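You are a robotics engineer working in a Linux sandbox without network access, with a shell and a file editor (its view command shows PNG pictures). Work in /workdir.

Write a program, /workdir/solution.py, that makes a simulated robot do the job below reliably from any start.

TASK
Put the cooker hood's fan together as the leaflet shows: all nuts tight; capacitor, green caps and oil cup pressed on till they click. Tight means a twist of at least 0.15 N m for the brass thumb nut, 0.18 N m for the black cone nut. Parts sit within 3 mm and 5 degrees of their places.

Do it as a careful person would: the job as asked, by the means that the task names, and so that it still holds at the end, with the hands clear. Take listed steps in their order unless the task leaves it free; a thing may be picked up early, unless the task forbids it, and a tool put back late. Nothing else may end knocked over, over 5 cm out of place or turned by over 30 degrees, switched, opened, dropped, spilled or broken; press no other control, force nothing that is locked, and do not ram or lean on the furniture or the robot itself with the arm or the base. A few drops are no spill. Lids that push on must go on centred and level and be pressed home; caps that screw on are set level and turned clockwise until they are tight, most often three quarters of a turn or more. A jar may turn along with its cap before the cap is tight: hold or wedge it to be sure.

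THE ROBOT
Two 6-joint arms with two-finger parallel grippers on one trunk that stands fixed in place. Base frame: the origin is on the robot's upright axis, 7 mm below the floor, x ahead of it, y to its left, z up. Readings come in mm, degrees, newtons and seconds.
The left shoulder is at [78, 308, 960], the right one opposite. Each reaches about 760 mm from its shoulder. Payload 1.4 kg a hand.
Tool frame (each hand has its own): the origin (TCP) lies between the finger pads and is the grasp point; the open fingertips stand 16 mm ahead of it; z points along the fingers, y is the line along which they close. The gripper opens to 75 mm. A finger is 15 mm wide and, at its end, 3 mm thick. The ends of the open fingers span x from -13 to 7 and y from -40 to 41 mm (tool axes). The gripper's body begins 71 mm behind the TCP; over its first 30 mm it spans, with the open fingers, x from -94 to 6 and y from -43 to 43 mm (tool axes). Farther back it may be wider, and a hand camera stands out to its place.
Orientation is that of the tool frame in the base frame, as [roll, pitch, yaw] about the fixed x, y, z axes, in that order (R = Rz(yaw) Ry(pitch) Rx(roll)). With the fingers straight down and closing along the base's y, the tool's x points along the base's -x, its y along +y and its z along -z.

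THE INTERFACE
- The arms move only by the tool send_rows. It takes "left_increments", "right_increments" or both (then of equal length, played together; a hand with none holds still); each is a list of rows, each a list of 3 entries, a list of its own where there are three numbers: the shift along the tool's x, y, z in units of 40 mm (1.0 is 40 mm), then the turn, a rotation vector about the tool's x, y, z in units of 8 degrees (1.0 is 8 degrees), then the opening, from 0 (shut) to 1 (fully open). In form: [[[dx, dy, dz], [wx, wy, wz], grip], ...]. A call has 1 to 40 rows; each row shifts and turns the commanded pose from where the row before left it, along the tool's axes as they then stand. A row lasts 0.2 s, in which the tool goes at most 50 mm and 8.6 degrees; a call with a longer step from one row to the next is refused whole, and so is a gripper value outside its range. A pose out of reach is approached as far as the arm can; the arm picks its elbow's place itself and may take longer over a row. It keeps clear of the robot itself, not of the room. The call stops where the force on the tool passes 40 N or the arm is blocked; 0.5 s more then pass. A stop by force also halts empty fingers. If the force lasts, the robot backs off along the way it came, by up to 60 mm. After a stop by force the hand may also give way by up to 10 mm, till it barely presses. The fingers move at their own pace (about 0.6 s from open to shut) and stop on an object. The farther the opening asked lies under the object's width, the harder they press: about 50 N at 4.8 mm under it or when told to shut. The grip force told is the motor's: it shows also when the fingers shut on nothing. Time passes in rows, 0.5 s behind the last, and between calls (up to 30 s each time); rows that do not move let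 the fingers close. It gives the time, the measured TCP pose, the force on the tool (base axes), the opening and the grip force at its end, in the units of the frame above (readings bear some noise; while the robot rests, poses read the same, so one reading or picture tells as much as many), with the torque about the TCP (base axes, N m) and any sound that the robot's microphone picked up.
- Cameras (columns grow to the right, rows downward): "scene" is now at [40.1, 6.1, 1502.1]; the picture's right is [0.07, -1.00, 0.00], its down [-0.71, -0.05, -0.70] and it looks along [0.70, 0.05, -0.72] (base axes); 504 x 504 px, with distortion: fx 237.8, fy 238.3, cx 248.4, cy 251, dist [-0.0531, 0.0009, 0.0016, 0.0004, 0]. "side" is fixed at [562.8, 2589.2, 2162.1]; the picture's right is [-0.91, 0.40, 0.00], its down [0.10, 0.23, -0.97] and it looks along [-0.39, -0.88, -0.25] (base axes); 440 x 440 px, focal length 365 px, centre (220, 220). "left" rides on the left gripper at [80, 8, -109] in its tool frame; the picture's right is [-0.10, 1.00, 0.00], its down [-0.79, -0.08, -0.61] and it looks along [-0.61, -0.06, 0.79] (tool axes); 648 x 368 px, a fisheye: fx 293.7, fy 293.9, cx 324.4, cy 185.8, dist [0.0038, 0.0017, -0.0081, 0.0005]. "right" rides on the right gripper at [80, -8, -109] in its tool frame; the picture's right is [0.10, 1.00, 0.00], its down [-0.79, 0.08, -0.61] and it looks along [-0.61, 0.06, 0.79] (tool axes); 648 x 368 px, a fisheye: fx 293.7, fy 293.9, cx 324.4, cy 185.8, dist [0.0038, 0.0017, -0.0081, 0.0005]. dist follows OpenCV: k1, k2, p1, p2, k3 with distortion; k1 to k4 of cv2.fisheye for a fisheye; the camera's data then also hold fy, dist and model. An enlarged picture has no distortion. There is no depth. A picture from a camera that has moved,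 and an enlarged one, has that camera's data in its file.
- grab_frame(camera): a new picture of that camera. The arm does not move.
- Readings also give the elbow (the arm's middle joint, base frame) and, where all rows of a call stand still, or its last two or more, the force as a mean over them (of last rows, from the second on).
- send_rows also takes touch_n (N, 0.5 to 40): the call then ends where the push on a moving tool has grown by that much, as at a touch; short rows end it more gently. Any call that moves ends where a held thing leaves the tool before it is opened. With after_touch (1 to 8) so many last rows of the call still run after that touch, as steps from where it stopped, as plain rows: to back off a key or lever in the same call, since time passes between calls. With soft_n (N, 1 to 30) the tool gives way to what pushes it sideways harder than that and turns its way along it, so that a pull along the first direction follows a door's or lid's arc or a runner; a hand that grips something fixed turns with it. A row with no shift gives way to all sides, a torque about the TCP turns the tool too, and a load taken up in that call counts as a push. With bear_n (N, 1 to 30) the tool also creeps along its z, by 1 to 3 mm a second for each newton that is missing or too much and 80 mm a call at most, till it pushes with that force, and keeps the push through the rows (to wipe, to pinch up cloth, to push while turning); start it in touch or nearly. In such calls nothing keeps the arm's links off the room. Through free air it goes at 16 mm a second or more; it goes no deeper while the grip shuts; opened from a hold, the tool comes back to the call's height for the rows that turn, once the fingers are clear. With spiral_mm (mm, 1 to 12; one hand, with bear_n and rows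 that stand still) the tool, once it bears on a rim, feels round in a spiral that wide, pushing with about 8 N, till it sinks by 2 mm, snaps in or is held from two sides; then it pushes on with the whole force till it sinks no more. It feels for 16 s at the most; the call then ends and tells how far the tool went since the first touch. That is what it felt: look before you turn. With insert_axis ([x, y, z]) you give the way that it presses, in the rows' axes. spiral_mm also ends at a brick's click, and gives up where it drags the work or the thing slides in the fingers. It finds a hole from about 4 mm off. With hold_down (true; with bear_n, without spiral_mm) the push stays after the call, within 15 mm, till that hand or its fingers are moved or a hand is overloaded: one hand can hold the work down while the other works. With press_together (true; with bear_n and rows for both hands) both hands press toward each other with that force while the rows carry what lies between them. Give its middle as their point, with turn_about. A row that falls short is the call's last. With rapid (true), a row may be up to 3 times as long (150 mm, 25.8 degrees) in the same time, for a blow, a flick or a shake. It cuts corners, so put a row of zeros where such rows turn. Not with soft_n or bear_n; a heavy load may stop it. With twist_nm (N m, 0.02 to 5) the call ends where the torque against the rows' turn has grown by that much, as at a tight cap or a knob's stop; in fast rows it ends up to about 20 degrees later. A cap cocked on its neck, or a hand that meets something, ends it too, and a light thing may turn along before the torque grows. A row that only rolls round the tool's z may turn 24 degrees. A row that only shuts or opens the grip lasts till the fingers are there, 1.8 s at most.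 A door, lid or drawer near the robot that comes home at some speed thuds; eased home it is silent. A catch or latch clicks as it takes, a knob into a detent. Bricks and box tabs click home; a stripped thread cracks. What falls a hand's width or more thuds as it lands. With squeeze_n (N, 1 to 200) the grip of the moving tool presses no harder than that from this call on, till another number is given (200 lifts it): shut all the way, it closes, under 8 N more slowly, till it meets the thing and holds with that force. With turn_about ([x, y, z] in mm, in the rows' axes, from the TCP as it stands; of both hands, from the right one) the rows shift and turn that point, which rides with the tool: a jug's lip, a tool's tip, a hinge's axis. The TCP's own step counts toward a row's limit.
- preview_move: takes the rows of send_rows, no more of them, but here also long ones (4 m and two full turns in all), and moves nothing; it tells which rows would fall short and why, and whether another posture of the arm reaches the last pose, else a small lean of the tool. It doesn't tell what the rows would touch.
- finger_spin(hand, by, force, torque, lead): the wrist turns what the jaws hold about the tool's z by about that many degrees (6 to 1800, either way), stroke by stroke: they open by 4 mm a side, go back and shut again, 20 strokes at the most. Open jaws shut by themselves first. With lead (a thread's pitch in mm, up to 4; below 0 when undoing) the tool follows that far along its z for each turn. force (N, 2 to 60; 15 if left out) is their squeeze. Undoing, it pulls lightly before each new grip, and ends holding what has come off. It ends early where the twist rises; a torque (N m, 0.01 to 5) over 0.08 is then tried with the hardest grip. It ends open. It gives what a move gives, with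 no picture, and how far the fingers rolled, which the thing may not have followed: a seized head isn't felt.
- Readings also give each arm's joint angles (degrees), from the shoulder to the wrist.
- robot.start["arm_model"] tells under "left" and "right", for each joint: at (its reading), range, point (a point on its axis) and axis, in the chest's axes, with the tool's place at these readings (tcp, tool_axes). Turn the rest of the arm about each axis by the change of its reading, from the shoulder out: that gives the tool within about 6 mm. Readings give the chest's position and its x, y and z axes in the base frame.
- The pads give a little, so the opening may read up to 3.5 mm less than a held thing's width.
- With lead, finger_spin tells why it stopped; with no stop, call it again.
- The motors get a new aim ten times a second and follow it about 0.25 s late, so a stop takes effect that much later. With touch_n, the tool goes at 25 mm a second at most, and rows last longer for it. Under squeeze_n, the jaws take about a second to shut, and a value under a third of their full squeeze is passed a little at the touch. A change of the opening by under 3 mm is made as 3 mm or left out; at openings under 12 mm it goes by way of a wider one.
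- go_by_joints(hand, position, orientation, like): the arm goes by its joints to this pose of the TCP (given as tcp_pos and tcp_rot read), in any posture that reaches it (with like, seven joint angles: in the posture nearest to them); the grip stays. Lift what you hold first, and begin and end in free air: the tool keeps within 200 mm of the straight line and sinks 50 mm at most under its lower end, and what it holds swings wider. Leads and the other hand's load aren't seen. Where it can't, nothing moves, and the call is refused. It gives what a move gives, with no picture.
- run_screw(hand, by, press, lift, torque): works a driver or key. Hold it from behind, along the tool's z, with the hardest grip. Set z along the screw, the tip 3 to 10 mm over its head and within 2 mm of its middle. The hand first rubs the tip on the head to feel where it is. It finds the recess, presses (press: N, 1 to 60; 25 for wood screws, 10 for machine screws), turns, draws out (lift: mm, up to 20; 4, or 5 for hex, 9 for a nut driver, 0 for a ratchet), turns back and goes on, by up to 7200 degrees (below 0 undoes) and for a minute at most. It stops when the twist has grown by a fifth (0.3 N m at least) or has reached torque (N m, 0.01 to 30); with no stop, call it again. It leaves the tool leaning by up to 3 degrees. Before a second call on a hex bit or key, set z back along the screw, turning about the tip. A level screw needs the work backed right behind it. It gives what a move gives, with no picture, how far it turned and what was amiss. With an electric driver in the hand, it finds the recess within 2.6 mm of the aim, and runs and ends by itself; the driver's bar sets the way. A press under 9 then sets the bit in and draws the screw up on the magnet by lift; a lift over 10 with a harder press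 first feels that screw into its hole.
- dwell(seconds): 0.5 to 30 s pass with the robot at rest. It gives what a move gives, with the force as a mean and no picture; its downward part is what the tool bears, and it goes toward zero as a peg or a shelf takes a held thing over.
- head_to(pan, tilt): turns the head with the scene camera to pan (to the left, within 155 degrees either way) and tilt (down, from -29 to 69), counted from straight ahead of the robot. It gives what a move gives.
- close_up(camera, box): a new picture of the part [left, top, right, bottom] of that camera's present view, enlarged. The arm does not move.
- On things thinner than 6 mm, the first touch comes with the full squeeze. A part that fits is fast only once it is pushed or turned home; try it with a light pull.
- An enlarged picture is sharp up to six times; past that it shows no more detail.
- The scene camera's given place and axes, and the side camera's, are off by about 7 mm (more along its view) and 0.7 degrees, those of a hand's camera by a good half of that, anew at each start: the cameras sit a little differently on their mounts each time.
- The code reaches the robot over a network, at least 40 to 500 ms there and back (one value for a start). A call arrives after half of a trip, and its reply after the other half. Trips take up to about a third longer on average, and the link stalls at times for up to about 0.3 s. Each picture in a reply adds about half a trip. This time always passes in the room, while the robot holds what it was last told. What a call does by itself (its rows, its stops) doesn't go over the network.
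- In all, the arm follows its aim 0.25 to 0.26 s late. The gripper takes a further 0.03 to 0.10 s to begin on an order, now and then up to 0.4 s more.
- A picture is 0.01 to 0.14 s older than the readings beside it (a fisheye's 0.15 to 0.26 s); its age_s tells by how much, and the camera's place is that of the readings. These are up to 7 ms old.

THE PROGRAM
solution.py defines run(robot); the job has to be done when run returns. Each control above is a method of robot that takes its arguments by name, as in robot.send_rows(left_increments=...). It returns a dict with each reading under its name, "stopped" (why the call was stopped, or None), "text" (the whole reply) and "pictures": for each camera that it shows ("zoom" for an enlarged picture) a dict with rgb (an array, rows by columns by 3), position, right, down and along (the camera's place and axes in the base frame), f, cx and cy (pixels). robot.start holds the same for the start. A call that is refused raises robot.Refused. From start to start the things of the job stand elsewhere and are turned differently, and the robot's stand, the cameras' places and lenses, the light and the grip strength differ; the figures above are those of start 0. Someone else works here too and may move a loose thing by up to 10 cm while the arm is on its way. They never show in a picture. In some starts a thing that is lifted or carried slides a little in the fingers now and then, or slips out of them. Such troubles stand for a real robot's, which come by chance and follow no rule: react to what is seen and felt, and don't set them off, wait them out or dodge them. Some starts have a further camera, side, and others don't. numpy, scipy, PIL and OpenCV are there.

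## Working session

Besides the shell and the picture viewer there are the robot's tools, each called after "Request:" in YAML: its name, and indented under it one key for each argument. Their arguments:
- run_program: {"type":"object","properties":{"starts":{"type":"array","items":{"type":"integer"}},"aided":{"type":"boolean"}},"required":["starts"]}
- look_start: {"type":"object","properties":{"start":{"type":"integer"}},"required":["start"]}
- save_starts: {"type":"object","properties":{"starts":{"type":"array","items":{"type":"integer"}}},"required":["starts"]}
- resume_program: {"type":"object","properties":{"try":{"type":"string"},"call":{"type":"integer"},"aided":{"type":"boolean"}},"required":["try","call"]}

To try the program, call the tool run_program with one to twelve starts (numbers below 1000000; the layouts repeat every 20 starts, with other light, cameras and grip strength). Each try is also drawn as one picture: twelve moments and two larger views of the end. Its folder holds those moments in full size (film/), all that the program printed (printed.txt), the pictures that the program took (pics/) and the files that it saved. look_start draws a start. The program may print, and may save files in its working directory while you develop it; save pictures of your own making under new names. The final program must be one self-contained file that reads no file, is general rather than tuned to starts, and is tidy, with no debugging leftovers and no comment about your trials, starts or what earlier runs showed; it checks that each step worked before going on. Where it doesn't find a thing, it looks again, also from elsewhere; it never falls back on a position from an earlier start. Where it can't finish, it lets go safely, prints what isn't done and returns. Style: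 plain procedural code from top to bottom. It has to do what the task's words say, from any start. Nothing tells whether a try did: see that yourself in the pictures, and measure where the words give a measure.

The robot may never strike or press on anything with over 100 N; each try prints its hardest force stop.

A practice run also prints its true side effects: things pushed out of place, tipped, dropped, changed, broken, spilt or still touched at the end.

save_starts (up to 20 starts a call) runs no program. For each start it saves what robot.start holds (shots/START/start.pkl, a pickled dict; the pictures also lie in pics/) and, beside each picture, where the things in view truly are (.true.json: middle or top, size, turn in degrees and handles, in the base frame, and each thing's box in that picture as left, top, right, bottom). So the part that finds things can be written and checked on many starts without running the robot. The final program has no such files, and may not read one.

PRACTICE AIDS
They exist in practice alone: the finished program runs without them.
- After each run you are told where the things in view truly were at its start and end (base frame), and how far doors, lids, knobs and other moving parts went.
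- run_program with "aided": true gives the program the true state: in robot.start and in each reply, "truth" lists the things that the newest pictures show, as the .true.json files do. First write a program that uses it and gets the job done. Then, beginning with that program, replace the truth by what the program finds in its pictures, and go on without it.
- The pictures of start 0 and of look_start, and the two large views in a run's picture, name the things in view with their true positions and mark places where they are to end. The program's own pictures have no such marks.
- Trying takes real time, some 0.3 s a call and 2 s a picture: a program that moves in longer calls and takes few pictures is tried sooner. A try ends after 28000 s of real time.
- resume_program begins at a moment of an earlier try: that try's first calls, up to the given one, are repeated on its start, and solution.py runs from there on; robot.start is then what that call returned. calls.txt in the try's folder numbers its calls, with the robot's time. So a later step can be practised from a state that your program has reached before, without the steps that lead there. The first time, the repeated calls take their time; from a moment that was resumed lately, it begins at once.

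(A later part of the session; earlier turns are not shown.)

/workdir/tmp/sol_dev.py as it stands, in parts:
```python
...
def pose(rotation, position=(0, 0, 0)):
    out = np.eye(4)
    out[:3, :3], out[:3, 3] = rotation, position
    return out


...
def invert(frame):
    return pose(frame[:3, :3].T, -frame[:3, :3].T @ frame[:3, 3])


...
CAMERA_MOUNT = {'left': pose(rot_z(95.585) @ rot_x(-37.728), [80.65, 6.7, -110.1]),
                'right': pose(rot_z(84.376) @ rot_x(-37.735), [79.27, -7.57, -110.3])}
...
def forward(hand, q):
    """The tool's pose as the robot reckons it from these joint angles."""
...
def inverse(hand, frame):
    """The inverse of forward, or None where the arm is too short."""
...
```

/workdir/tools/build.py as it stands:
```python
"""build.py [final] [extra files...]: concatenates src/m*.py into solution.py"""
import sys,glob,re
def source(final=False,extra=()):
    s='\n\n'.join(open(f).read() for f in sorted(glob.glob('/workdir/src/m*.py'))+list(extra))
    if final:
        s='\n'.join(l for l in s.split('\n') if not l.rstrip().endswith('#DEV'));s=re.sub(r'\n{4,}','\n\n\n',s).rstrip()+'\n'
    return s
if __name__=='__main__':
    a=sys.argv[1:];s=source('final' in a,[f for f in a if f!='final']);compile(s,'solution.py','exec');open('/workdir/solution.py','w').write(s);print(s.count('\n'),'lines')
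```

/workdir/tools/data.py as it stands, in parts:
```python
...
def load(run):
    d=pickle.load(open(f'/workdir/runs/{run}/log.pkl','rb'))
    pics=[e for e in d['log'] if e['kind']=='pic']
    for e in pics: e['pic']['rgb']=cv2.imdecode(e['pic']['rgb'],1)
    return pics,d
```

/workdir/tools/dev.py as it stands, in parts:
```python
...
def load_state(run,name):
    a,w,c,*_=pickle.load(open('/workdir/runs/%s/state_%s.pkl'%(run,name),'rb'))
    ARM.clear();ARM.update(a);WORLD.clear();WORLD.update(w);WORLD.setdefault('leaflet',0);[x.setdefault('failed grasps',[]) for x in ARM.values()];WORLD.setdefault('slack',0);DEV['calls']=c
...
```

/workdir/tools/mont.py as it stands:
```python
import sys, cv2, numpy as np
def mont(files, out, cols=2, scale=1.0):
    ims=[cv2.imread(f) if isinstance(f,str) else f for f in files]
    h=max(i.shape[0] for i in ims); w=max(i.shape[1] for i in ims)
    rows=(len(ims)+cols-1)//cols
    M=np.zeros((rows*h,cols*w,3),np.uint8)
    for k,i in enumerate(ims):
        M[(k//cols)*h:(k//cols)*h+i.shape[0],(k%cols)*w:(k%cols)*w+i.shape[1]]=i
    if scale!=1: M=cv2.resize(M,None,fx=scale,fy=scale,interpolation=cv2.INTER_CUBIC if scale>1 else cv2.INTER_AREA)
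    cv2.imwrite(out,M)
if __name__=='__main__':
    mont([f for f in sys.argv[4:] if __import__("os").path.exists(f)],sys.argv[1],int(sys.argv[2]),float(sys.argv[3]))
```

```bash
cd /workdir; awk '$2>=312 && $2<=342' runs/049_start189/log.txt | sed -E 's/ +/ /g' | cut -c1-120; python3 tools/mont.py tmp/m.png 4 0.5 runs/049_start189/v{117,118,119,120,121,124,126,208}.jpg && echo made
```

```text
 509 312 STATE held312 cpu 92.18
 513 314 assembly 117 0.69 [0.4 0.14 0.4 0.08 0.1 0.24]
 513 315 assembly 118 0.42 [-0.47 -0.02 -0.72 -0.32 -0.3 0.1 ]
 513 315 load 118 0.85 [ 0.28 0.05 -0.35 -0.32 0.2 0.07]
 516 317 assembly 119 0.73 [ 0.69 0.26 0.49 0.17 0.11 -0.15]
 516 317 load 119 0.84 [ 0.04 0.03 -0.05 -0.14 0.04 0.03]
 517 318 nudge [ 0. 0. 0. -0.53 0.62 0. ] [-0.05 -0.84 1.21 -0.93 0.46 0.1 ]
 518 319 nudge [ 0. 0.25 0. -0.7 0.05 0. ] [ 0. 0.25 -0.01 -0.72 0.13 -0.12]
 519 320 nudge [ 0. -0. 0. 0.02 -0.11 0. ] [-0.03 -0.01 -0.02 -0.02 -0.14 0.02]
 520 321 nudge [ 0. 0. 0. 0.06 -0.04 0. ] [ 0.01 0.01 -0.01 0.08 0.01 -0. ]
 520 322 assembly 120 0.68 [ 0.15 0.17 0.2 -0.12 0.04 -0. ]
 520 323 assembly 121 0.65 [ 0.18 0.29 -0.08 0.02 0.17 -0.08]
 520 323 load 121 0.83 [ 0.01 0.02 -0.03 -0.1 -0.05 0.02]
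 520 323 lined up 0 3.29 [-2.85 2.36 -1.19 -0.67 1.08 0. ]
 521 324 nudge [ 0. -0.25 0. 0.73 0.27 0. ] [ 0.01 -0.96 1.41 0.59 0.22 0.11]
 524 326 nudge [ 0. 0. 0. -0.3 -0.05 0. ] [-0. 0.02 -0.04 -0.56 -0.08 -0.11]
 525 327 nudge [ 0. 0. 0. 0.31 -0.02 0. ] [-0.01 -0.02 0.01 0.22 0.01 0.01]
 525 328 assembly 122 0.71 [-0.23 -0.43 0.14 0.03 -0.05 0.01]
 525 328 load 122 0.83 [ 0.01 0.01 -0.02 -0.06 -0.01 0.01]
 525 328 lined up 1 4.01 [-3.98 1.87 -1.08 -0.7 1.32 0. ]
 526 329 nudge [ 0. -0.28 0. 0.92 -0.03 0. ] [-0.07 -0.87 1.25 0.94 0.01 0.03]
 529 331 nudge [ 0. -0. 0. 0.36 -0.19 0. ] [ 0. -0.03 0.03 0.66 -0.34 0. ]
 530 332 nudge [ 0. 0. 0. -0.35 0.17 0. ] [-0.01 0.04 -0.04 -0.36 0.15 -0.01]
 530 333 assembly 123 0.7 [ 0.03 -0.06 0.16 0.03 -0.04 0.01]
 530 333 load 123 0.84 [ 0.01 0. -0. -0.01 0.03 0. ]
 530 333 lined up 2 3.66 [-3.15 2.5 -1.04 -0.55 1.08 0. ]
 531 334 nudge [ 0. -0.27 0. 0.82 0.26 0. ] [-0.08 -0.87 1.29 0.79 0.19 -0. ]
 534 336 nudge [ 0. -0. 0. -0.22 -0. 0. ] [ 0.07 -0. -0.01 -0.11 0.09 0.01]
 534 337 assembly 124 0.72 [-0.31 -0.21 -0.08 0.01 0.03 -0. ]
 534 337 load 124 0.84 [ 0. 0. 0.01 -0.01 0.01 0. ]
 534 337 lined up 3 3.41 [-3.2 1.8 -0.73 -0.75 1.07 0. ]
 536 339 assembly 125 0.73 [-1.55 -0.83 -0.86 0.05 0.34 -0.13]
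 536 339 load 125 0.84 [ 0.08 0. -0.06 -0.01 0.86 -0. ]
 536 339 WIGGLE [-4.94 2.67 2.91 -1.23 0.15 0.01]
 541 341 assembly 126 0.75 [-0.44 -0.21 -0.17 0.08 0.19 -0.02]
 541 341 load 126 0.82 [ 0.17 -0. -0.11 0.04 0.92 -0.01]
 541 341 LANDED rubber mount 126 [-5.05 2.73 3.2 -1.66 -0.82 0.02] [-3.2 0.6 8.5]
made
```

View /workdir/tmp/m.png

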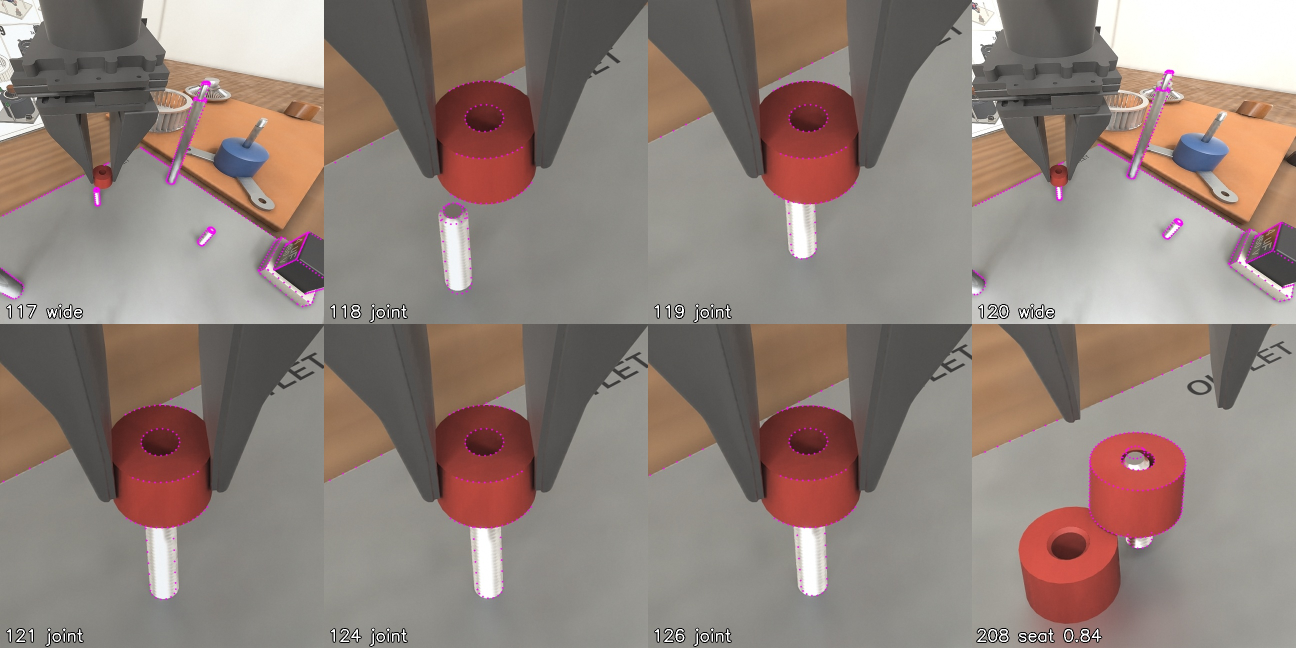

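```bash
cd /workdir/tools; python3 - <<'EOF'
from dev import *
run='049_start189';load_state(run,'held312')
for n in range(117,127):
    v=pickle.load(open('/workdir/runs/%s/view%03d.pkl'%(run,n),'rb'));print(n,v['q'].round(2),v['tool'][:3,3].round(1))
EOF
sed -n '318,326p' ../runs/049_start189/calls.txt | cut -c1-400
```

```text
117 [26.91 55.02 61.12 48.88 89.25 -0.45] [499.9  83.5 808.8]
118 [26.91 55.02 61.12 48.87 89.24 -0.45] [499.9  83.4 808.8]
119 [26.3  54.7  64.02 45.76 89.03 -1.3 ] [501.   88.7 799.1]
120 [26.28 55.07 63.86 44.56 89.47 -1.3 ] [506.1  88.  797. ]
121 [26.28 55.07 63.86 44.56 89.47 -1.3 ] [506.1  88.  797. ]
122 [26.27 55.   63.98 44.28 89.58 -1.33] [506.9  88.  797. ]
123 [26.31 55.   63.95 44.42 89.39 -1.29] [506.2  87.3 797.2]
124 [26.34 55.05 63.93 44.5  89.57 -1.28] [506.   87.7 796.8]
125 [26.49 56.39 62.51 45.07 89.51 -1.25] [506.6  85.8 791.9]
126 [26.54 56.93 61.63 45.77 89.51 -1.26] [506.7  85.3 791.2]
318 516.7 s send_rows
319 517.7 s send_rows
320 518.8 s send_rows
321 519.8 s send_rows
322 519.9 s close_up
323 520.1 s close_up
324 521.2 s send_rows
325 522.8 s send_rows
326 523.8 s send_rows
```

```bash
cd /workdir; cat tmp/dv.py; cat > tmp/x.py <<'EOF'
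def run(robot):
    def show_(r):
        q=np.array(r['left_joint angles']);print(r['clock'],q,r['left_tcp_pos'],r['left_tcp_rot'],forward('left',np.delete(q,2))[:3,3].round(1))
    def pic():
        r=robot.close_up(camera='left',box=[270,130,378,238]);p=r['pictures']['zoom']
        f=pose(np.array([p['right'],p['down'],p['along']]).T,p['position'])@invert(CAMERA_MOUNT['left'])
        print('pic',inverse('left',f).round(2),f[:3,3].round(1),[k for k in r if 'left' in k])
    show_(robot.start);pic()
    show_(robot.dwell(seconds=0.5));pic()
    show_(robot.send_rows(left_increments=[[[0,0,0],[0,0,0],0]]));pic()
    for k in range(2):
        show_(robot.send_rows(left_increments=[[[0.25,0,0],[0,0.3,0],0],[[-.25,0,0],[0,-0.3,0],0]]));pic();pic();show_(robot.dwell(seconds=0.5))
EOF
python3 tools/build.py tmp/dv.py tmp/x.py
```

```text
def save_state(name):
    note('STATE',name,'cpu',time.process_time())
    pickle.dump((ARM,{k:v for k,v in WORLD.items() if k!='robot'},DEV['calls'],DEV['n']),open('state_%s.pkl'%name,'wb'))
def resume(robot,run,name):
    a,w,c,n=pickle.load(open('/workdir/runs/%s/state_%s.pkl'%(run,name),'rb'));ARM.update(a);WORLD.update(w);WORLD.setdefault('leaflet',0);[x.setdefault('failed grasps',[]) for x in ARM.values()];WORLD['robot']=robot;DEV['calls']=0;DEV['n']=n
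def stages(first,last):
    todo=[(k,pl) for k,(places,_,_) in STEPS.items() for pl in places]
    for i in range(first,last+1):
        note('==== STEP',i,todo[i][0]);mount(*todo[i]);save_state(str(i))
def guarded(f):
    try:f()
    except Exception:_note(traceback.format_exc());print('FAILED',traceback.format_exc()[-150:])
_note=note
def note(*w):
    _note(*w)
    if w and w[0]=='==== STEP':DEV['step_at']=DEV['calls']
    if DEV.get('calls',0)-DEV.get('step_at',100)>DEV.get('limit',450) or DEV.get('calls',0)>2400:raise Exception('dev limit')
_run=run
def run(robot):guarded(lambda:_run(robot))
2744 lines
```

Request:
resume_program:
  try: "049_start189"
  call: 321

```text
start 189: the program ran to its end; ended at 527 s after 13 calls; force stops 0; side effects: hf mount2 is still touched; picture: runs/050_start189/film.png
truly, at the start (base frame, mm): fan back plate middle [541.0, 111.0, 805.0], turned -90.0 degrees; fan motor middle [466.0, -127.0, 787.0], turned 175.0 degrees; rubber mount middle [481.0, 274.0, 756.0], turned 2.0 degrees; rubber mount middle [627.0, 320.0, 756.0], turned 33.0 degrees; rubber mount middle [369.0, 365.0, 756.0], turned -85.0 degrees; white shaft spacer middle [395.0, -361.0, 746.0], turned 28.0 degrees; fan impeller middle [639.0, -119.0, 771.0], turned -86.0 degrees; fan housing middle [517.0, 486.0, 811.0], turned -97.0 degrees; grease guard middle [661.0, -324.0, 771.0], turned -145.0 degrees; brass thumb nut middle [364.0, 419.0, 759.0], turned -85.0 degrees; brass thumb nut middle [359.0, 471.0, 759.0], turned -85.0 degrees; brass thumb nut middle [348.0, 589.0, 749.0], turned -74.0 degrees; black cone nut middle [385.0, -254.0, 755.0], turned -118.0 degrees; green push cap middle [539.0, 317.0, 759.0], turned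 -95.0 degrees; green push cap middle [320.0, 385.0, 749.0], turned -125.0 degrees; green push cap middle [338.0, 239.0, 749.0], turned 159.0 degrees
truly, at the end (base frame, mm): fan back plate middle [448.0, 78.0, 805.0], turned -84.0 degrees; fan motor middle [466.0, -127.0, 787.0], turned 175.0 degrees; rubber mount middle [627.0, 320.0, 756.0], turned 33.0 degrees; rubber mount middle [512.0, 83.0, 785.0], turned -138.0 degrees; white shaft spacer middle [395.0, -361.0, 746.0], turned 28.0 degrees; fan impeller middle [639.0, -119.0, 771.0], turned -86.0 degrees; fan housing middle [517.0, 486.0, 811.0], turned -97.0 degrees; grease guard middle [661.0, -324.0, 771.0], turned -145.0 degrees; brass thumb nut middle [364.0, 419.0, 759.0], turned -85.0 degrees; brass thumb nut middle [359.0, 471.0, 759.0], turned -85.0 degrees; brass thumb nut middle [348.0, 589.0, 749.0], turned -74.0 degrees; black cone nut middle [385.0, -254.0, 755.0], turned -118.0 degrees; green push cap middle [539.0, 317.0, 759.0], turned -95.0 degrees; green push cap middle [320.0, 385.0, 749.0], turned -125.0 degrees; green push cap middle [338.0, 239.0, 749.0], turned 159.0 degrees; brown oil cup middle [487.0, -390.0, 761.0], turned 42.0 degrees
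519.8 [26.1 54.1  0.  65.2 44.2 89.5 -1.3] [511.3, 77.6, 804.3] [-179.8, 16.5, 152.5] [511.5  78.3 804.3]
pic [26.21 55.02 63.91 44.5  89.47 -1.28] [513.9  75.9 802.5] []
521.0 [26.1 54.1  0.  65.2 44.2 89.5 -1.3] [511.4, 77.7, 804.3] [-179.8, 16.6, 152.5] [511.5  78.3 804.3]
pic [26.21 55.02 63.91 44.5  89.47 -1.28] [513.9  75.9 802.5] []
522.0 [26.1 54.1  0.  65.2 44.2 89.5 -1.3] [511.4, 77.7, 804.3] [-179.8, 16.6, 152.5] [511.5  78.3 804.3]
pic [26.21 55.02 63.91 44.5  89.47 -1.28] [513.9  75.9 802.5] []
523.1 [26.2 54.1  0.  65.2 44.2 89.5 -1.3] [511.2, 77.5, 804.3] [-179.9, 16.5, 152.5] [511.1  77.5 804.3]
pic [26.24 55.03 63.89 44.52 89.49 -1.27] [513.7  75.7 802.5] []
pic [26.24 55.03 63.89 44.51 89.49 -1.27] [513.7  75.7 802.5] []
524.5 [26.2 54.1  0.  65.2 44.2 89.5 -1.3] [511.3, 77.5, 804.3] [-179.9, 16.5, 152.5] [511.1  77.5 804.3]
525.5 [26.1 54.1  0.  65.2 44.3 89.5 -1.3] [510.5, 78.0, 804.1] [-179.8, 16.3, 152.5] [511.1  78.5 804.3]
pic [26.23 54.95 64.1  44.59 89.49 -1.26] [512.7  76.4 802.1] []
pic [26.23 54.95 64.11 44.58 89.49 -1.26] [512.7  76.4 802.1] []
526.9 [26.1 54.1  0.  65.2 44.3 89.5 -1.3] [510.5, 78.0, 804.1] [-179.8, 16.3, 152.5] [511.1  78.5 804.3]
```

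```bash
cd /workdir; wc -l src/*.py; cat src/m3_arm.py
```

```text
    82 src/base0.py
    81 src/exp0.py
    29 src/m0_head.py
   193 src/m1_geometry.py
   107 src/m2_shapes.py
   209 src/m3_arm.py
   191 src/m4_paths.py
   292 src/m5_vision.py
   146 src/m6_calibrate.py
   328 src/m7_find.py
   411 src/m8_handle.py
   381 src/m8b_seat.py
    97 src/m8c_screw.py
   129 src/m8d_plate.py
   172 src/m9_run.py
   118 src/vis0.py
  2966 total
# -------------------------------------------------------------- arm control

STIFFNESS = np.array([80.0, 80, 80, 10, 10, 10])      # N m for each radian
REST_BIAS = np.array([0, -0.2, -0.3, 0, 0, 0])
PAD = np.array([0.0, 0.0, 10.0])       # the middle of the finger pads, in the tool's frame
GEAR_GIVE = np.array([0.17, 0.04, 0, 0.03, 0.14, 0.11])


def take_readings(reply):
    WORLD['clock'] = reply['clock']  #DEV
    DEV['calls'] = DEV.get('calls', -1) + 1  #DEV
    for hand, arm in ARM.items():
        q = np.delete(np.array(reply[hand + '_joint angles']), 2)
        lever = jacobian(hand, q, (0, 0, 0))[:3]
        miss = reply[hand + '_tcp_pos'] - forward(hand, q)[:3, 3]
        store_joints(hand, q + np.linalg.solve(lever.T @ lever + 3 * np.eye(6), lever.T @ miss))
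        arm['read'] = reply[hand + '_tcp_pos'], reply[hand + '_tcp_rot']
        arm['width'] = reply[hand + '_width']
        arm['force'] = np.array(reply[hand + '_contact_force'])
        arm['torque'] = np.array(reply[hand + '_wrist_torque'])


def drag(hand, q):
    """By how much each joint trails its command while it slides."""
    return np.array([0.42, 0.4 + 1.2 * abs(weight_on(q)[1]), 1.15, 1.3, 1.0, 0.9]) + 0.2 * np.abs(load_sag(hand, q))


def store_joints(hand, q):
    """Keeps the joint angles, less what the gears give under the present command."""
    arm = ARM[hand]
    strain = arm.setdefault('aim', q) - q - REST_BIAS
    arm['q'] = q - GEAR_GIVE * np.clip(strain / drag(hand, q), -1, 1)


def reset_command(hand):
    """Sets the command anew to the pose that was last read, so that it is known again."""
    arm = ARM[hand]
    position, (roll, pitch, yaw) = arm['read']
    arm['command'] = pose(rot_z(yaw) @ rot_y(pitch) @ rot_x(roll), position)
    aim = inverse(hand, arm['command'])
    arm['aim'] = arm['q'] if aim is None else aim
    with contextlib.suppress(WORLD['robot'].Refused):
        take_readings(WORLD['robot'].go_by_joints(hand=hand, position=list(position), orientation=[roll, pitch, yaw]))
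        return  #DEV
    note('REFUSED go_by_joints')  #DEV


def row_to(hand, aim):
    """The row that takes the command to these joint angles, in steps that the robot resolves."""
    arm, shift, turn = ARM[hand], np.zeros(3), np.zeros(3)
    if not np.array_equal(aim, arm['aim']):
        step = np.linalg.inv(arm['command']) @ forward(hand, aim)
        shift, turn = step[:3, 3].round(1), vector_of(step[:3, :3]).round(2)
    arm['aim'], arm['command'] = aim, arm['command'] @ pose(rotation_of(turn), shift)
    return [(shift / 40).tolist(), (turn / 8).tolist(), float(arm['opening']) / 75]


def send(hand, aims, **options):
    """Plays joint commands as rows, and tells whether they all ran."""
    arm, rows = ARM[hand], []
    for aim in aims:
        step = difference(forward(hand, aim), forward(hand, arm['aim']))
        pieces = 1 + int(max(length(step[:3]) / 46, length(step[3:]) / 8.3))
        rows += [row_to(hand, between) for between in np.linspace(arm['aim'], aim, pieces + 1)[1:]]
    for first in range(0, len(rows), 40):
        reply = WORLD['robot'].send_rows(**{hand + '_increments': rows[first:first + 40]}, **options)
        take_readings(reply)
        WORLD['clicked'] |= 'click' in reply['text'] or 'snap' in reply['text']
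        WORLD['stop'] = reply['stopped'] or ''  #DEV
        odd = [l for l in reply['text'].split('\n') if not l.startswith(('left_', 'right_', 'chest', 'head', 'clock', 'right joints', 'left joints'))]  #DEV
        if odd: note('REPLY', hand, odd)  #DEV
        if reply['stopped'] or 'out of reach' in reply['text']:
            reset_command(hand)
            return False
    return True


def lean(hand, q, force, point=None):
    """The extra command with which a point of the tool, by default its load's foot, pushes with this force."""
    if point is None:
        point = ARM[hand]['hold'][:3, 3] if ARM[hand]['part'] else PAD
    return jacobian(hand, q, point)[:3].T @ force * math.degrees(1) ** 2 / 1000 / STIFFNESS


def sag_per_newton(hand, q):
    return lean(hand, q, UP, apply(ARM[hand]['hold'], SHAPES[ARM[hand]['part']['kind']]['centre']))


def load_sag(hand, q):
    part = ARM[hand]['part']
    return part['weight'] * sag_per_newton(hand, q) if part and 'weight' in part else 0


def at_rest(hand, q):
    """The command that holds the joints, and the load, at q without pulling them either way."""
    return q + REST_BIAS + load_sag(hand, q)


def leading_aims(hand, path):
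    """Commands that run ahead of a joint path by just what friction takes."""
    q = ARM[hand]['q']
    way = np.clip((ARM[hand]['aim'] - at_rest(hand, q)) / drag(hand, q), -1, 1)
    aims = []
    for last, q in zip([q] + list(path), path):
        way = np.clip(way + (q - last) / 0.3, -1, 1)
        aims.append(at_rest(hand, q) + way * drag(hand, q))
    return aims


def follow(hand, path):
    aims = leading_aims(hand, path)
    done = send(hand, aims + [aims[-1], at_rest(hand, path[-1])])  #DEV
    if ARM[hand]['part'] and 'weight' in ARM[hand]['part']: note('residual', path[-1] - ARM[hand]['q'], sag_per_newton(hand, path[-1]))  #DEV
    return done  #DEV
    return send(hand, aims + [aims[-1], at_rest(hand, path[-1])])


def paced(hand, corners, speed):
    """Rows along joint-space corners, of at most speed mm and 7.8 degrees each, easing in and out."""
    dense = [corners[0]] + [q for a, b in zip(corners, corners[1:]) for q in np.linspace(a, b, 9)[1:]]
    frames = [forward(hand, q) for q in dense]
    steps = [difference(b, a) for a, b in zip(frames, frames[1:])]
    times = np.cumsum([0] + [max(length(s[:3]) / speed, length(s[3:]) / 7.8, 1e-6) for s in steps])
    count = math.ceil(times[-1] + 2)
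    rates = np.minimum(np.minimum(np.arange(1, count + 1) / 2, np.arange(count, 0, -1) / 3.3 - 0.12), 1)
    moments = np.cumsum(rates) / rates.sum() * times[-1]
    return list(np.array([np.interp(moments, times, column) for column in np.array(dense).T]).T)


def straight(hand, start, goal):
    """Joint angles along a straight line, as far as the arm reaches."""
    step = difference(goal, start)
    count = 1 + int(max(length(step[:3]) / 12, length(step[3:]) / 5))
    frames = [pose(rotation_of(step[3:] * t) @ start[:3, :3], start[:3, 3] + step[:3] * t)
              for t in np.linspace(0, 1, count + 1)[1:]]
    return list(itertools.takewhile(lambda q: q is not None, (joints_for(hand, f, -2.5) for f in frames)))


def glide(hand, goal, speed=12):
    """Moves the tool along a straight line."""
    corners = straight(hand, tool_now(hand), goal)
    return bool(corners) and follow(hand, paced(hand, [ARM[hand]['q']] + corners, speed))


def bear_along(hand, goal, force, speed):
    """Moves the tool along a straight line while it pushes with a force."""
    path = paced(hand, [ARM[hand]['q']] + straight(hand, tool_now(hand), goal), speed)
    return send(hand, [aim + lean(hand, q, force) for q, aim in zip(path, leading_aims(hand, path))])


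def push(hand, *forces):
    """Lets the held part, or the fingertips, push with these forces in turn."""
    arm = ARM[hand]
    aims = [arm['aim']]
    for force in forces:
        strain = lean(hand, arm['q'], force)
        sliding = np.clip(strain, -1, 1) * (1 if abs(force[2]) > 1 else np.array([0, 0, 0, 1, 1, 1]))
        aim = at_rest(hand, arm['q']) + strain + sliding * drag(hand, arm['q'])
        aims += list(np.linspace(aims[-1], aim, 4)[1:]) + [aim]
    return send(hand, aims[1:])


def nudge(hand, step):
    """Shifts sticking joints by fractions of a degree, with one short kick. Slew and elbow keep their command."""
    arm = ARM[hand]
    before = arm['q']
    anchor = np.clip(arm['aim'] - at_rest(hand, before), -1, 1) * (1, 0, 1, 0, 0, 0)
    if np.abs(step).max() > 1:
        aims = leading_aims(hand, [before + step * t for t in (0.5, 0.85, 1, 1)])
        send(hand, [np.where(step, aim, at_rest(hand, before) + anchor) for aim in aims + [at_rest(hand, before + step)]])
        return
    way = np.sign(step) * (np.abs(step) > 0.04)
    which = (way > 0).astype(int), np.arange(6)
    kick = way * (drag(hand, before) + arm['stiction'][which] + 2.1 * np.abs(step))
    send(hand, [at_rest(hand, before) + anchor + kick, at_rest(hand, before + step) + anchor])
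    short = way * (before + step - arm['q'])
    note('nudge', step, arm['q'] - before)  #DEV
    arm['stiction'][which] = np.clip(arm['stiction'][which] + np.clip(0.8 * short, -0.25, 0.25), -0.8, 2)


def correction(hand, error, point, yaw_lever=0.0):
    """The step of the shoulder and the wrist joints that removes a small error."""
    weights = np.array([1, 1, 1, 0, 0, math.radians(yaw_lever)])
    joints = [1, 3, 4, 5] if yaw_lever else [1, 3, 4]
    lever = jacobian(hand, ARM[hand]['q'], point)[:, joints] * weights[:, None]
    step = np.zeros(6)
    step[joints] = np.linalg.solve(lever.T @ lever + 0.02 * np.eye(len(joints)), lever.T @ (weights * error))
    return step


def is_near(hand, goal, within):
    return length((goal - tool_now(hand))[:3, 3]) < within


def trim(hand, goal, within=1.2, tries=4):
    """Brings the TCP the last millimetres to its goal."""
    for _ in range(tries):
        if is_near(hand, goal, within):
            break
        nudge(hand, np.clip(correction(hand, difference(goal, tool_now(hand)), (0, 0, 0)), -2, 2))


def set_jaws(hand, opening, squeeze=200):
    ARM[hand]['opening'] = min(75, opening)
    send(hand, [ARM[hand]['aim']] * (2 if squeeze == 200 else 4), squeeze_n=squeeze)


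def relax(hand):
    send(hand, [at_rest(hand, ARM[hand]['q'])])
```

```bash
cd /workdir; cat src/m1_geometry.py
```

```text
# ---------------------------------------------------------------- geometry

def rot_x(angle):
    c, s = math.cos(math.radians(angle)), math.sin(math.radians(angle))
    return np.array([[1, 0, 0], [0, c, -s], [0, s, c]])


def rot_y(angle):
    c, s = math.cos(math.radians(angle)), math.sin(math.radians(angle))
    return np.array([[c, 0, s], [0, 1, 0], [-s, 0, c]])


def rot_z(angle):
    c, s = math.cos(math.radians(angle)), math.sin(math.radians(angle))
    return np.array([[c, -s, 0], [s, c, 0], [0, 0, 1]])


def pose(rotation, position=(0, 0, 0)):
    out = np.eye(4)
    out[:3, :3], out[:3, 3] = rotation, position
    return out


def shifted(frame, offset):
    return pose(frame[:3, :3], frame[:3, 3] + offset)


def turned_about(frame, point, rotation):
    return pose(rotation, point - rotation @ point) @ frame


def apply(frame, points):
    return np.asarray(points, float) @ frame[:3, :3].T + frame[:3, 3]


def invert(frame):
    return pose(frame[:3, :3].T, -frame[:3, :3].T @ frame[:3, 3])


def rotation_of(vector):
    return cv2.Rodrigues(np.radians(np.asarray(vector, float)))[0]


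def vector_of(rotation):
    return np.degrees(cv2.Rodrigues(rotation)[0].ravel())


def offset_pose(six):
    return pose(rotation_of(six[3:]), six[:3])


def difference(goal, frame):
    """The shift and the turn, in base axes, that take frame to goal."""
    return np.r_[goal[:3, 3] - frame[:3, 3], vector_of(goal[:3, :3] @ frame[:3, :3].T)]


def length(vector):
    return math.hypot(*vector)


def unit(vector):
    return np.asarray(vector, float) / max(length(vector), 1e-9)


def heading(vector):
    return math.degrees(math.atan2(vector[1], vector[0]))


def angle_between(a, b):
    return math.degrees(math.acos(max(-1.0, min(1.0, unit(a) @ unit(b)))))


def swing(a, b):
    """The shortest rotation that takes direction a to direction b."""
    return rotation_of(unit(np.cross(a, b)) * angle_between(a, b))


def tilt_of(frame):
    return angle_between(frame[:3, 2], UP)


def spread(*sigmas):
    """Covariance of a pose from the sigmas of its shift and turn."""
    return np.diag(np.square(sigmas, dtype=float))


# -------------------------------------------------------------- kinematics

JOINT_LOW = np.array([-100.0, -60, 41, -83, 10, -112])
JOINT_HIGH = np.array([100.0, 110, 160, 83.5, 170, 112])
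FINGERS_DOWN = np.diag([-1.0, 1.0, -1.0])
WRIST_TO_TCP = np.array([44.0, 0.0, 166.3])
CAMERA_MOUNT = {'left': pose(rot_z(95.585) @ rot_x(-37.728), [80.65, 6.7, -110.1]),
                'right': pose(rot_z(84.376) @ rot_x(-37.735), [79.27, -7.57, -110.3])}

# A calibration has four rows: the joints' zeros, their sag under the arm's weight,
# the error of the camera's mount and the error of the shoulder's place.
CALIBRATION_GUESS = np.array([[0, 0.4, 0.3, -1.4, 0, 0], [0, 0.3, 0, 0.3, -0.43, 0], [0] * 6, [0, 0, 0, 0, -1, 0]])
CALIBRATION_SIGMA = np.array([[1.2, 1.2, 1.2, 2.5, 2.5, 2.5], [0.3] * 6,
                              [3, 3, 10, 0.3, 0.3, 0.3], [6, 6, 6, 0.8, 0.8, 0.8]])


def shoulder(hand):
    return np.array([60.0, 300.0 * SIDE[hand], 960.0])


def forward(hand, q):
    """The tool's pose as the robot reckons it from these joint angles."""
    side = SIDE[hand]
    wrist = rot_y(q[1] + q[2] + q[3] - 180)
    tool = wrist @ rot_x(side * (q[4] - 90)) @ rot_z(side * q[5]) @ FINGERS_DOWN
    place = (rot_y(q[1])[:, 2] * 264 + rot_y(q[1] + q[2] - 90) @ (245, 0, 60)
             - wrist[:, 2] * 74 + tool @ WRIST_TO_TCP + (20, 0, 0))
    slew = rot_z(-side * q[0])
    return pose(slew @ tool, slew @ place + shoulder(hand))


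def inverse(hand, frame):
    """The inverse of forward, or None where the arm is too short."""
    side = SIDE[hand]
    wrist = frame[:3, 3] - frame[:3, :3] @ WRIST_TO_TCP - shoulder(hand)
    slew = heading(wrist)
    m = rot_z(-slew) @ frame[:3, :3] @ FINGERS_DOWN
    pitch = math.atan2(m[0, 2], m[2, 2])
    out = length(wrist[:2]) + 74 * math.sin(pitch) - 20
    high = wrist[2] + 74 * math.cos(pitch)
    forearm = math.hypot(245, 60)
    cosine = (out ** 2 + high ** 2 - 264 ** 2 - forearm ** 2) / (2 * 264 * forearm)
    if abs(cosine) > 1:
        return None
    elbow = math.acos(cosine)
    upper = math.atan2(out, high) - math.atan2(forearm * math.sin(elbow), 264 + forearm * cosine)
    lower = elbow + math.atan2(60, 245)
    roll = math.atan2(-m[1, 2], math.hypot(m[1, 0], m[1, 1]))
    angles = np.degrees([0, upper, lower, pitch + math.pi - upper - lower,
                         math.pi / 2 + side * roll, side * math.atan2(m[1, 0], m[1, 1])])
    angles[0] = -side * slew
    return angles


def weight_on(q):
    """How hard the arm's own weight loads each joint, in rough units."""
    pitch, roll = math.radians(q[1] + q[2] + q[3] - 180), math.radians(q[4] - 90)
    upper, lower = math.sin(math.radians(q[1])), math.sin(math.radians(q[1] + q[2] - 13.76))
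    wrist = -math.sin(pitch) * math.cos(roll)
    return np.array([0, upper + 0.6 * lower + 0.15 * wrist, lower + 0.25 * wrist, wrist,
                     math.sin(roll) * math.cos(pitch), 0])


def shoulder_error(hand, calibration):
    error = calibration[3]
    return shifted(turned_about(np.eye(4), shoulder(hand), rotation_of(error[3:])), error[:3])


def true_tool(hand, calibration, q):
    """Where the tool really is when the joints read q."""
    angles = q + calibration[0] + calibration[1] * weight_on(q)
    return shoulder_error(hand, calibration) @ forward(hand, angles)


def camera_mount(hand, calibration):
    return CAMERA_MOUNT[hand] @ offset_pose(calibration[2])


def tool_at(hand, q):
    return true_tool(hand, ARM[hand]['calibration'], q)


def tool_now(hand):
    return tool_at(hand, ARM[hand]['q'])


def joints_for(hand, frame, room=0.0):
    """The readings at which the tool really is at frame, or None if out of reach."""
    calibration = ARM[hand]['calibration']
    q = inverse(hand, invert(shoulder_error(hand, calibration)) @ frame)
    if q is None:
        return None
    q = q - calibration[0]
    q = q - calibration[1] * weight_on(q)
    return q if room_in_joints(q) >= room else None


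def room_in_joints(q):
    """How far the joints are from their limits. The elbow may straighten more where nothing else has helped."""
    return min((q - JOINT_LOW + (0, 0, 6 * WORLD['slack'], 0, 0, 0)).min(), (JOINT_HIGH - q).min())


def jacobian(hand, q, point):
    """Shift and turn, per degree of each joint, of a point given in the tool's frame."""
    frames = [forward(hand, q + step) @ pose(np.eye(3), point)
              for step in np.vstack([np.zeros(6), 0.05 * np.eye(6)])]
    return np.array([difference(frame, frames[0]) for frame in frames[1:]]).T / 0.05
```

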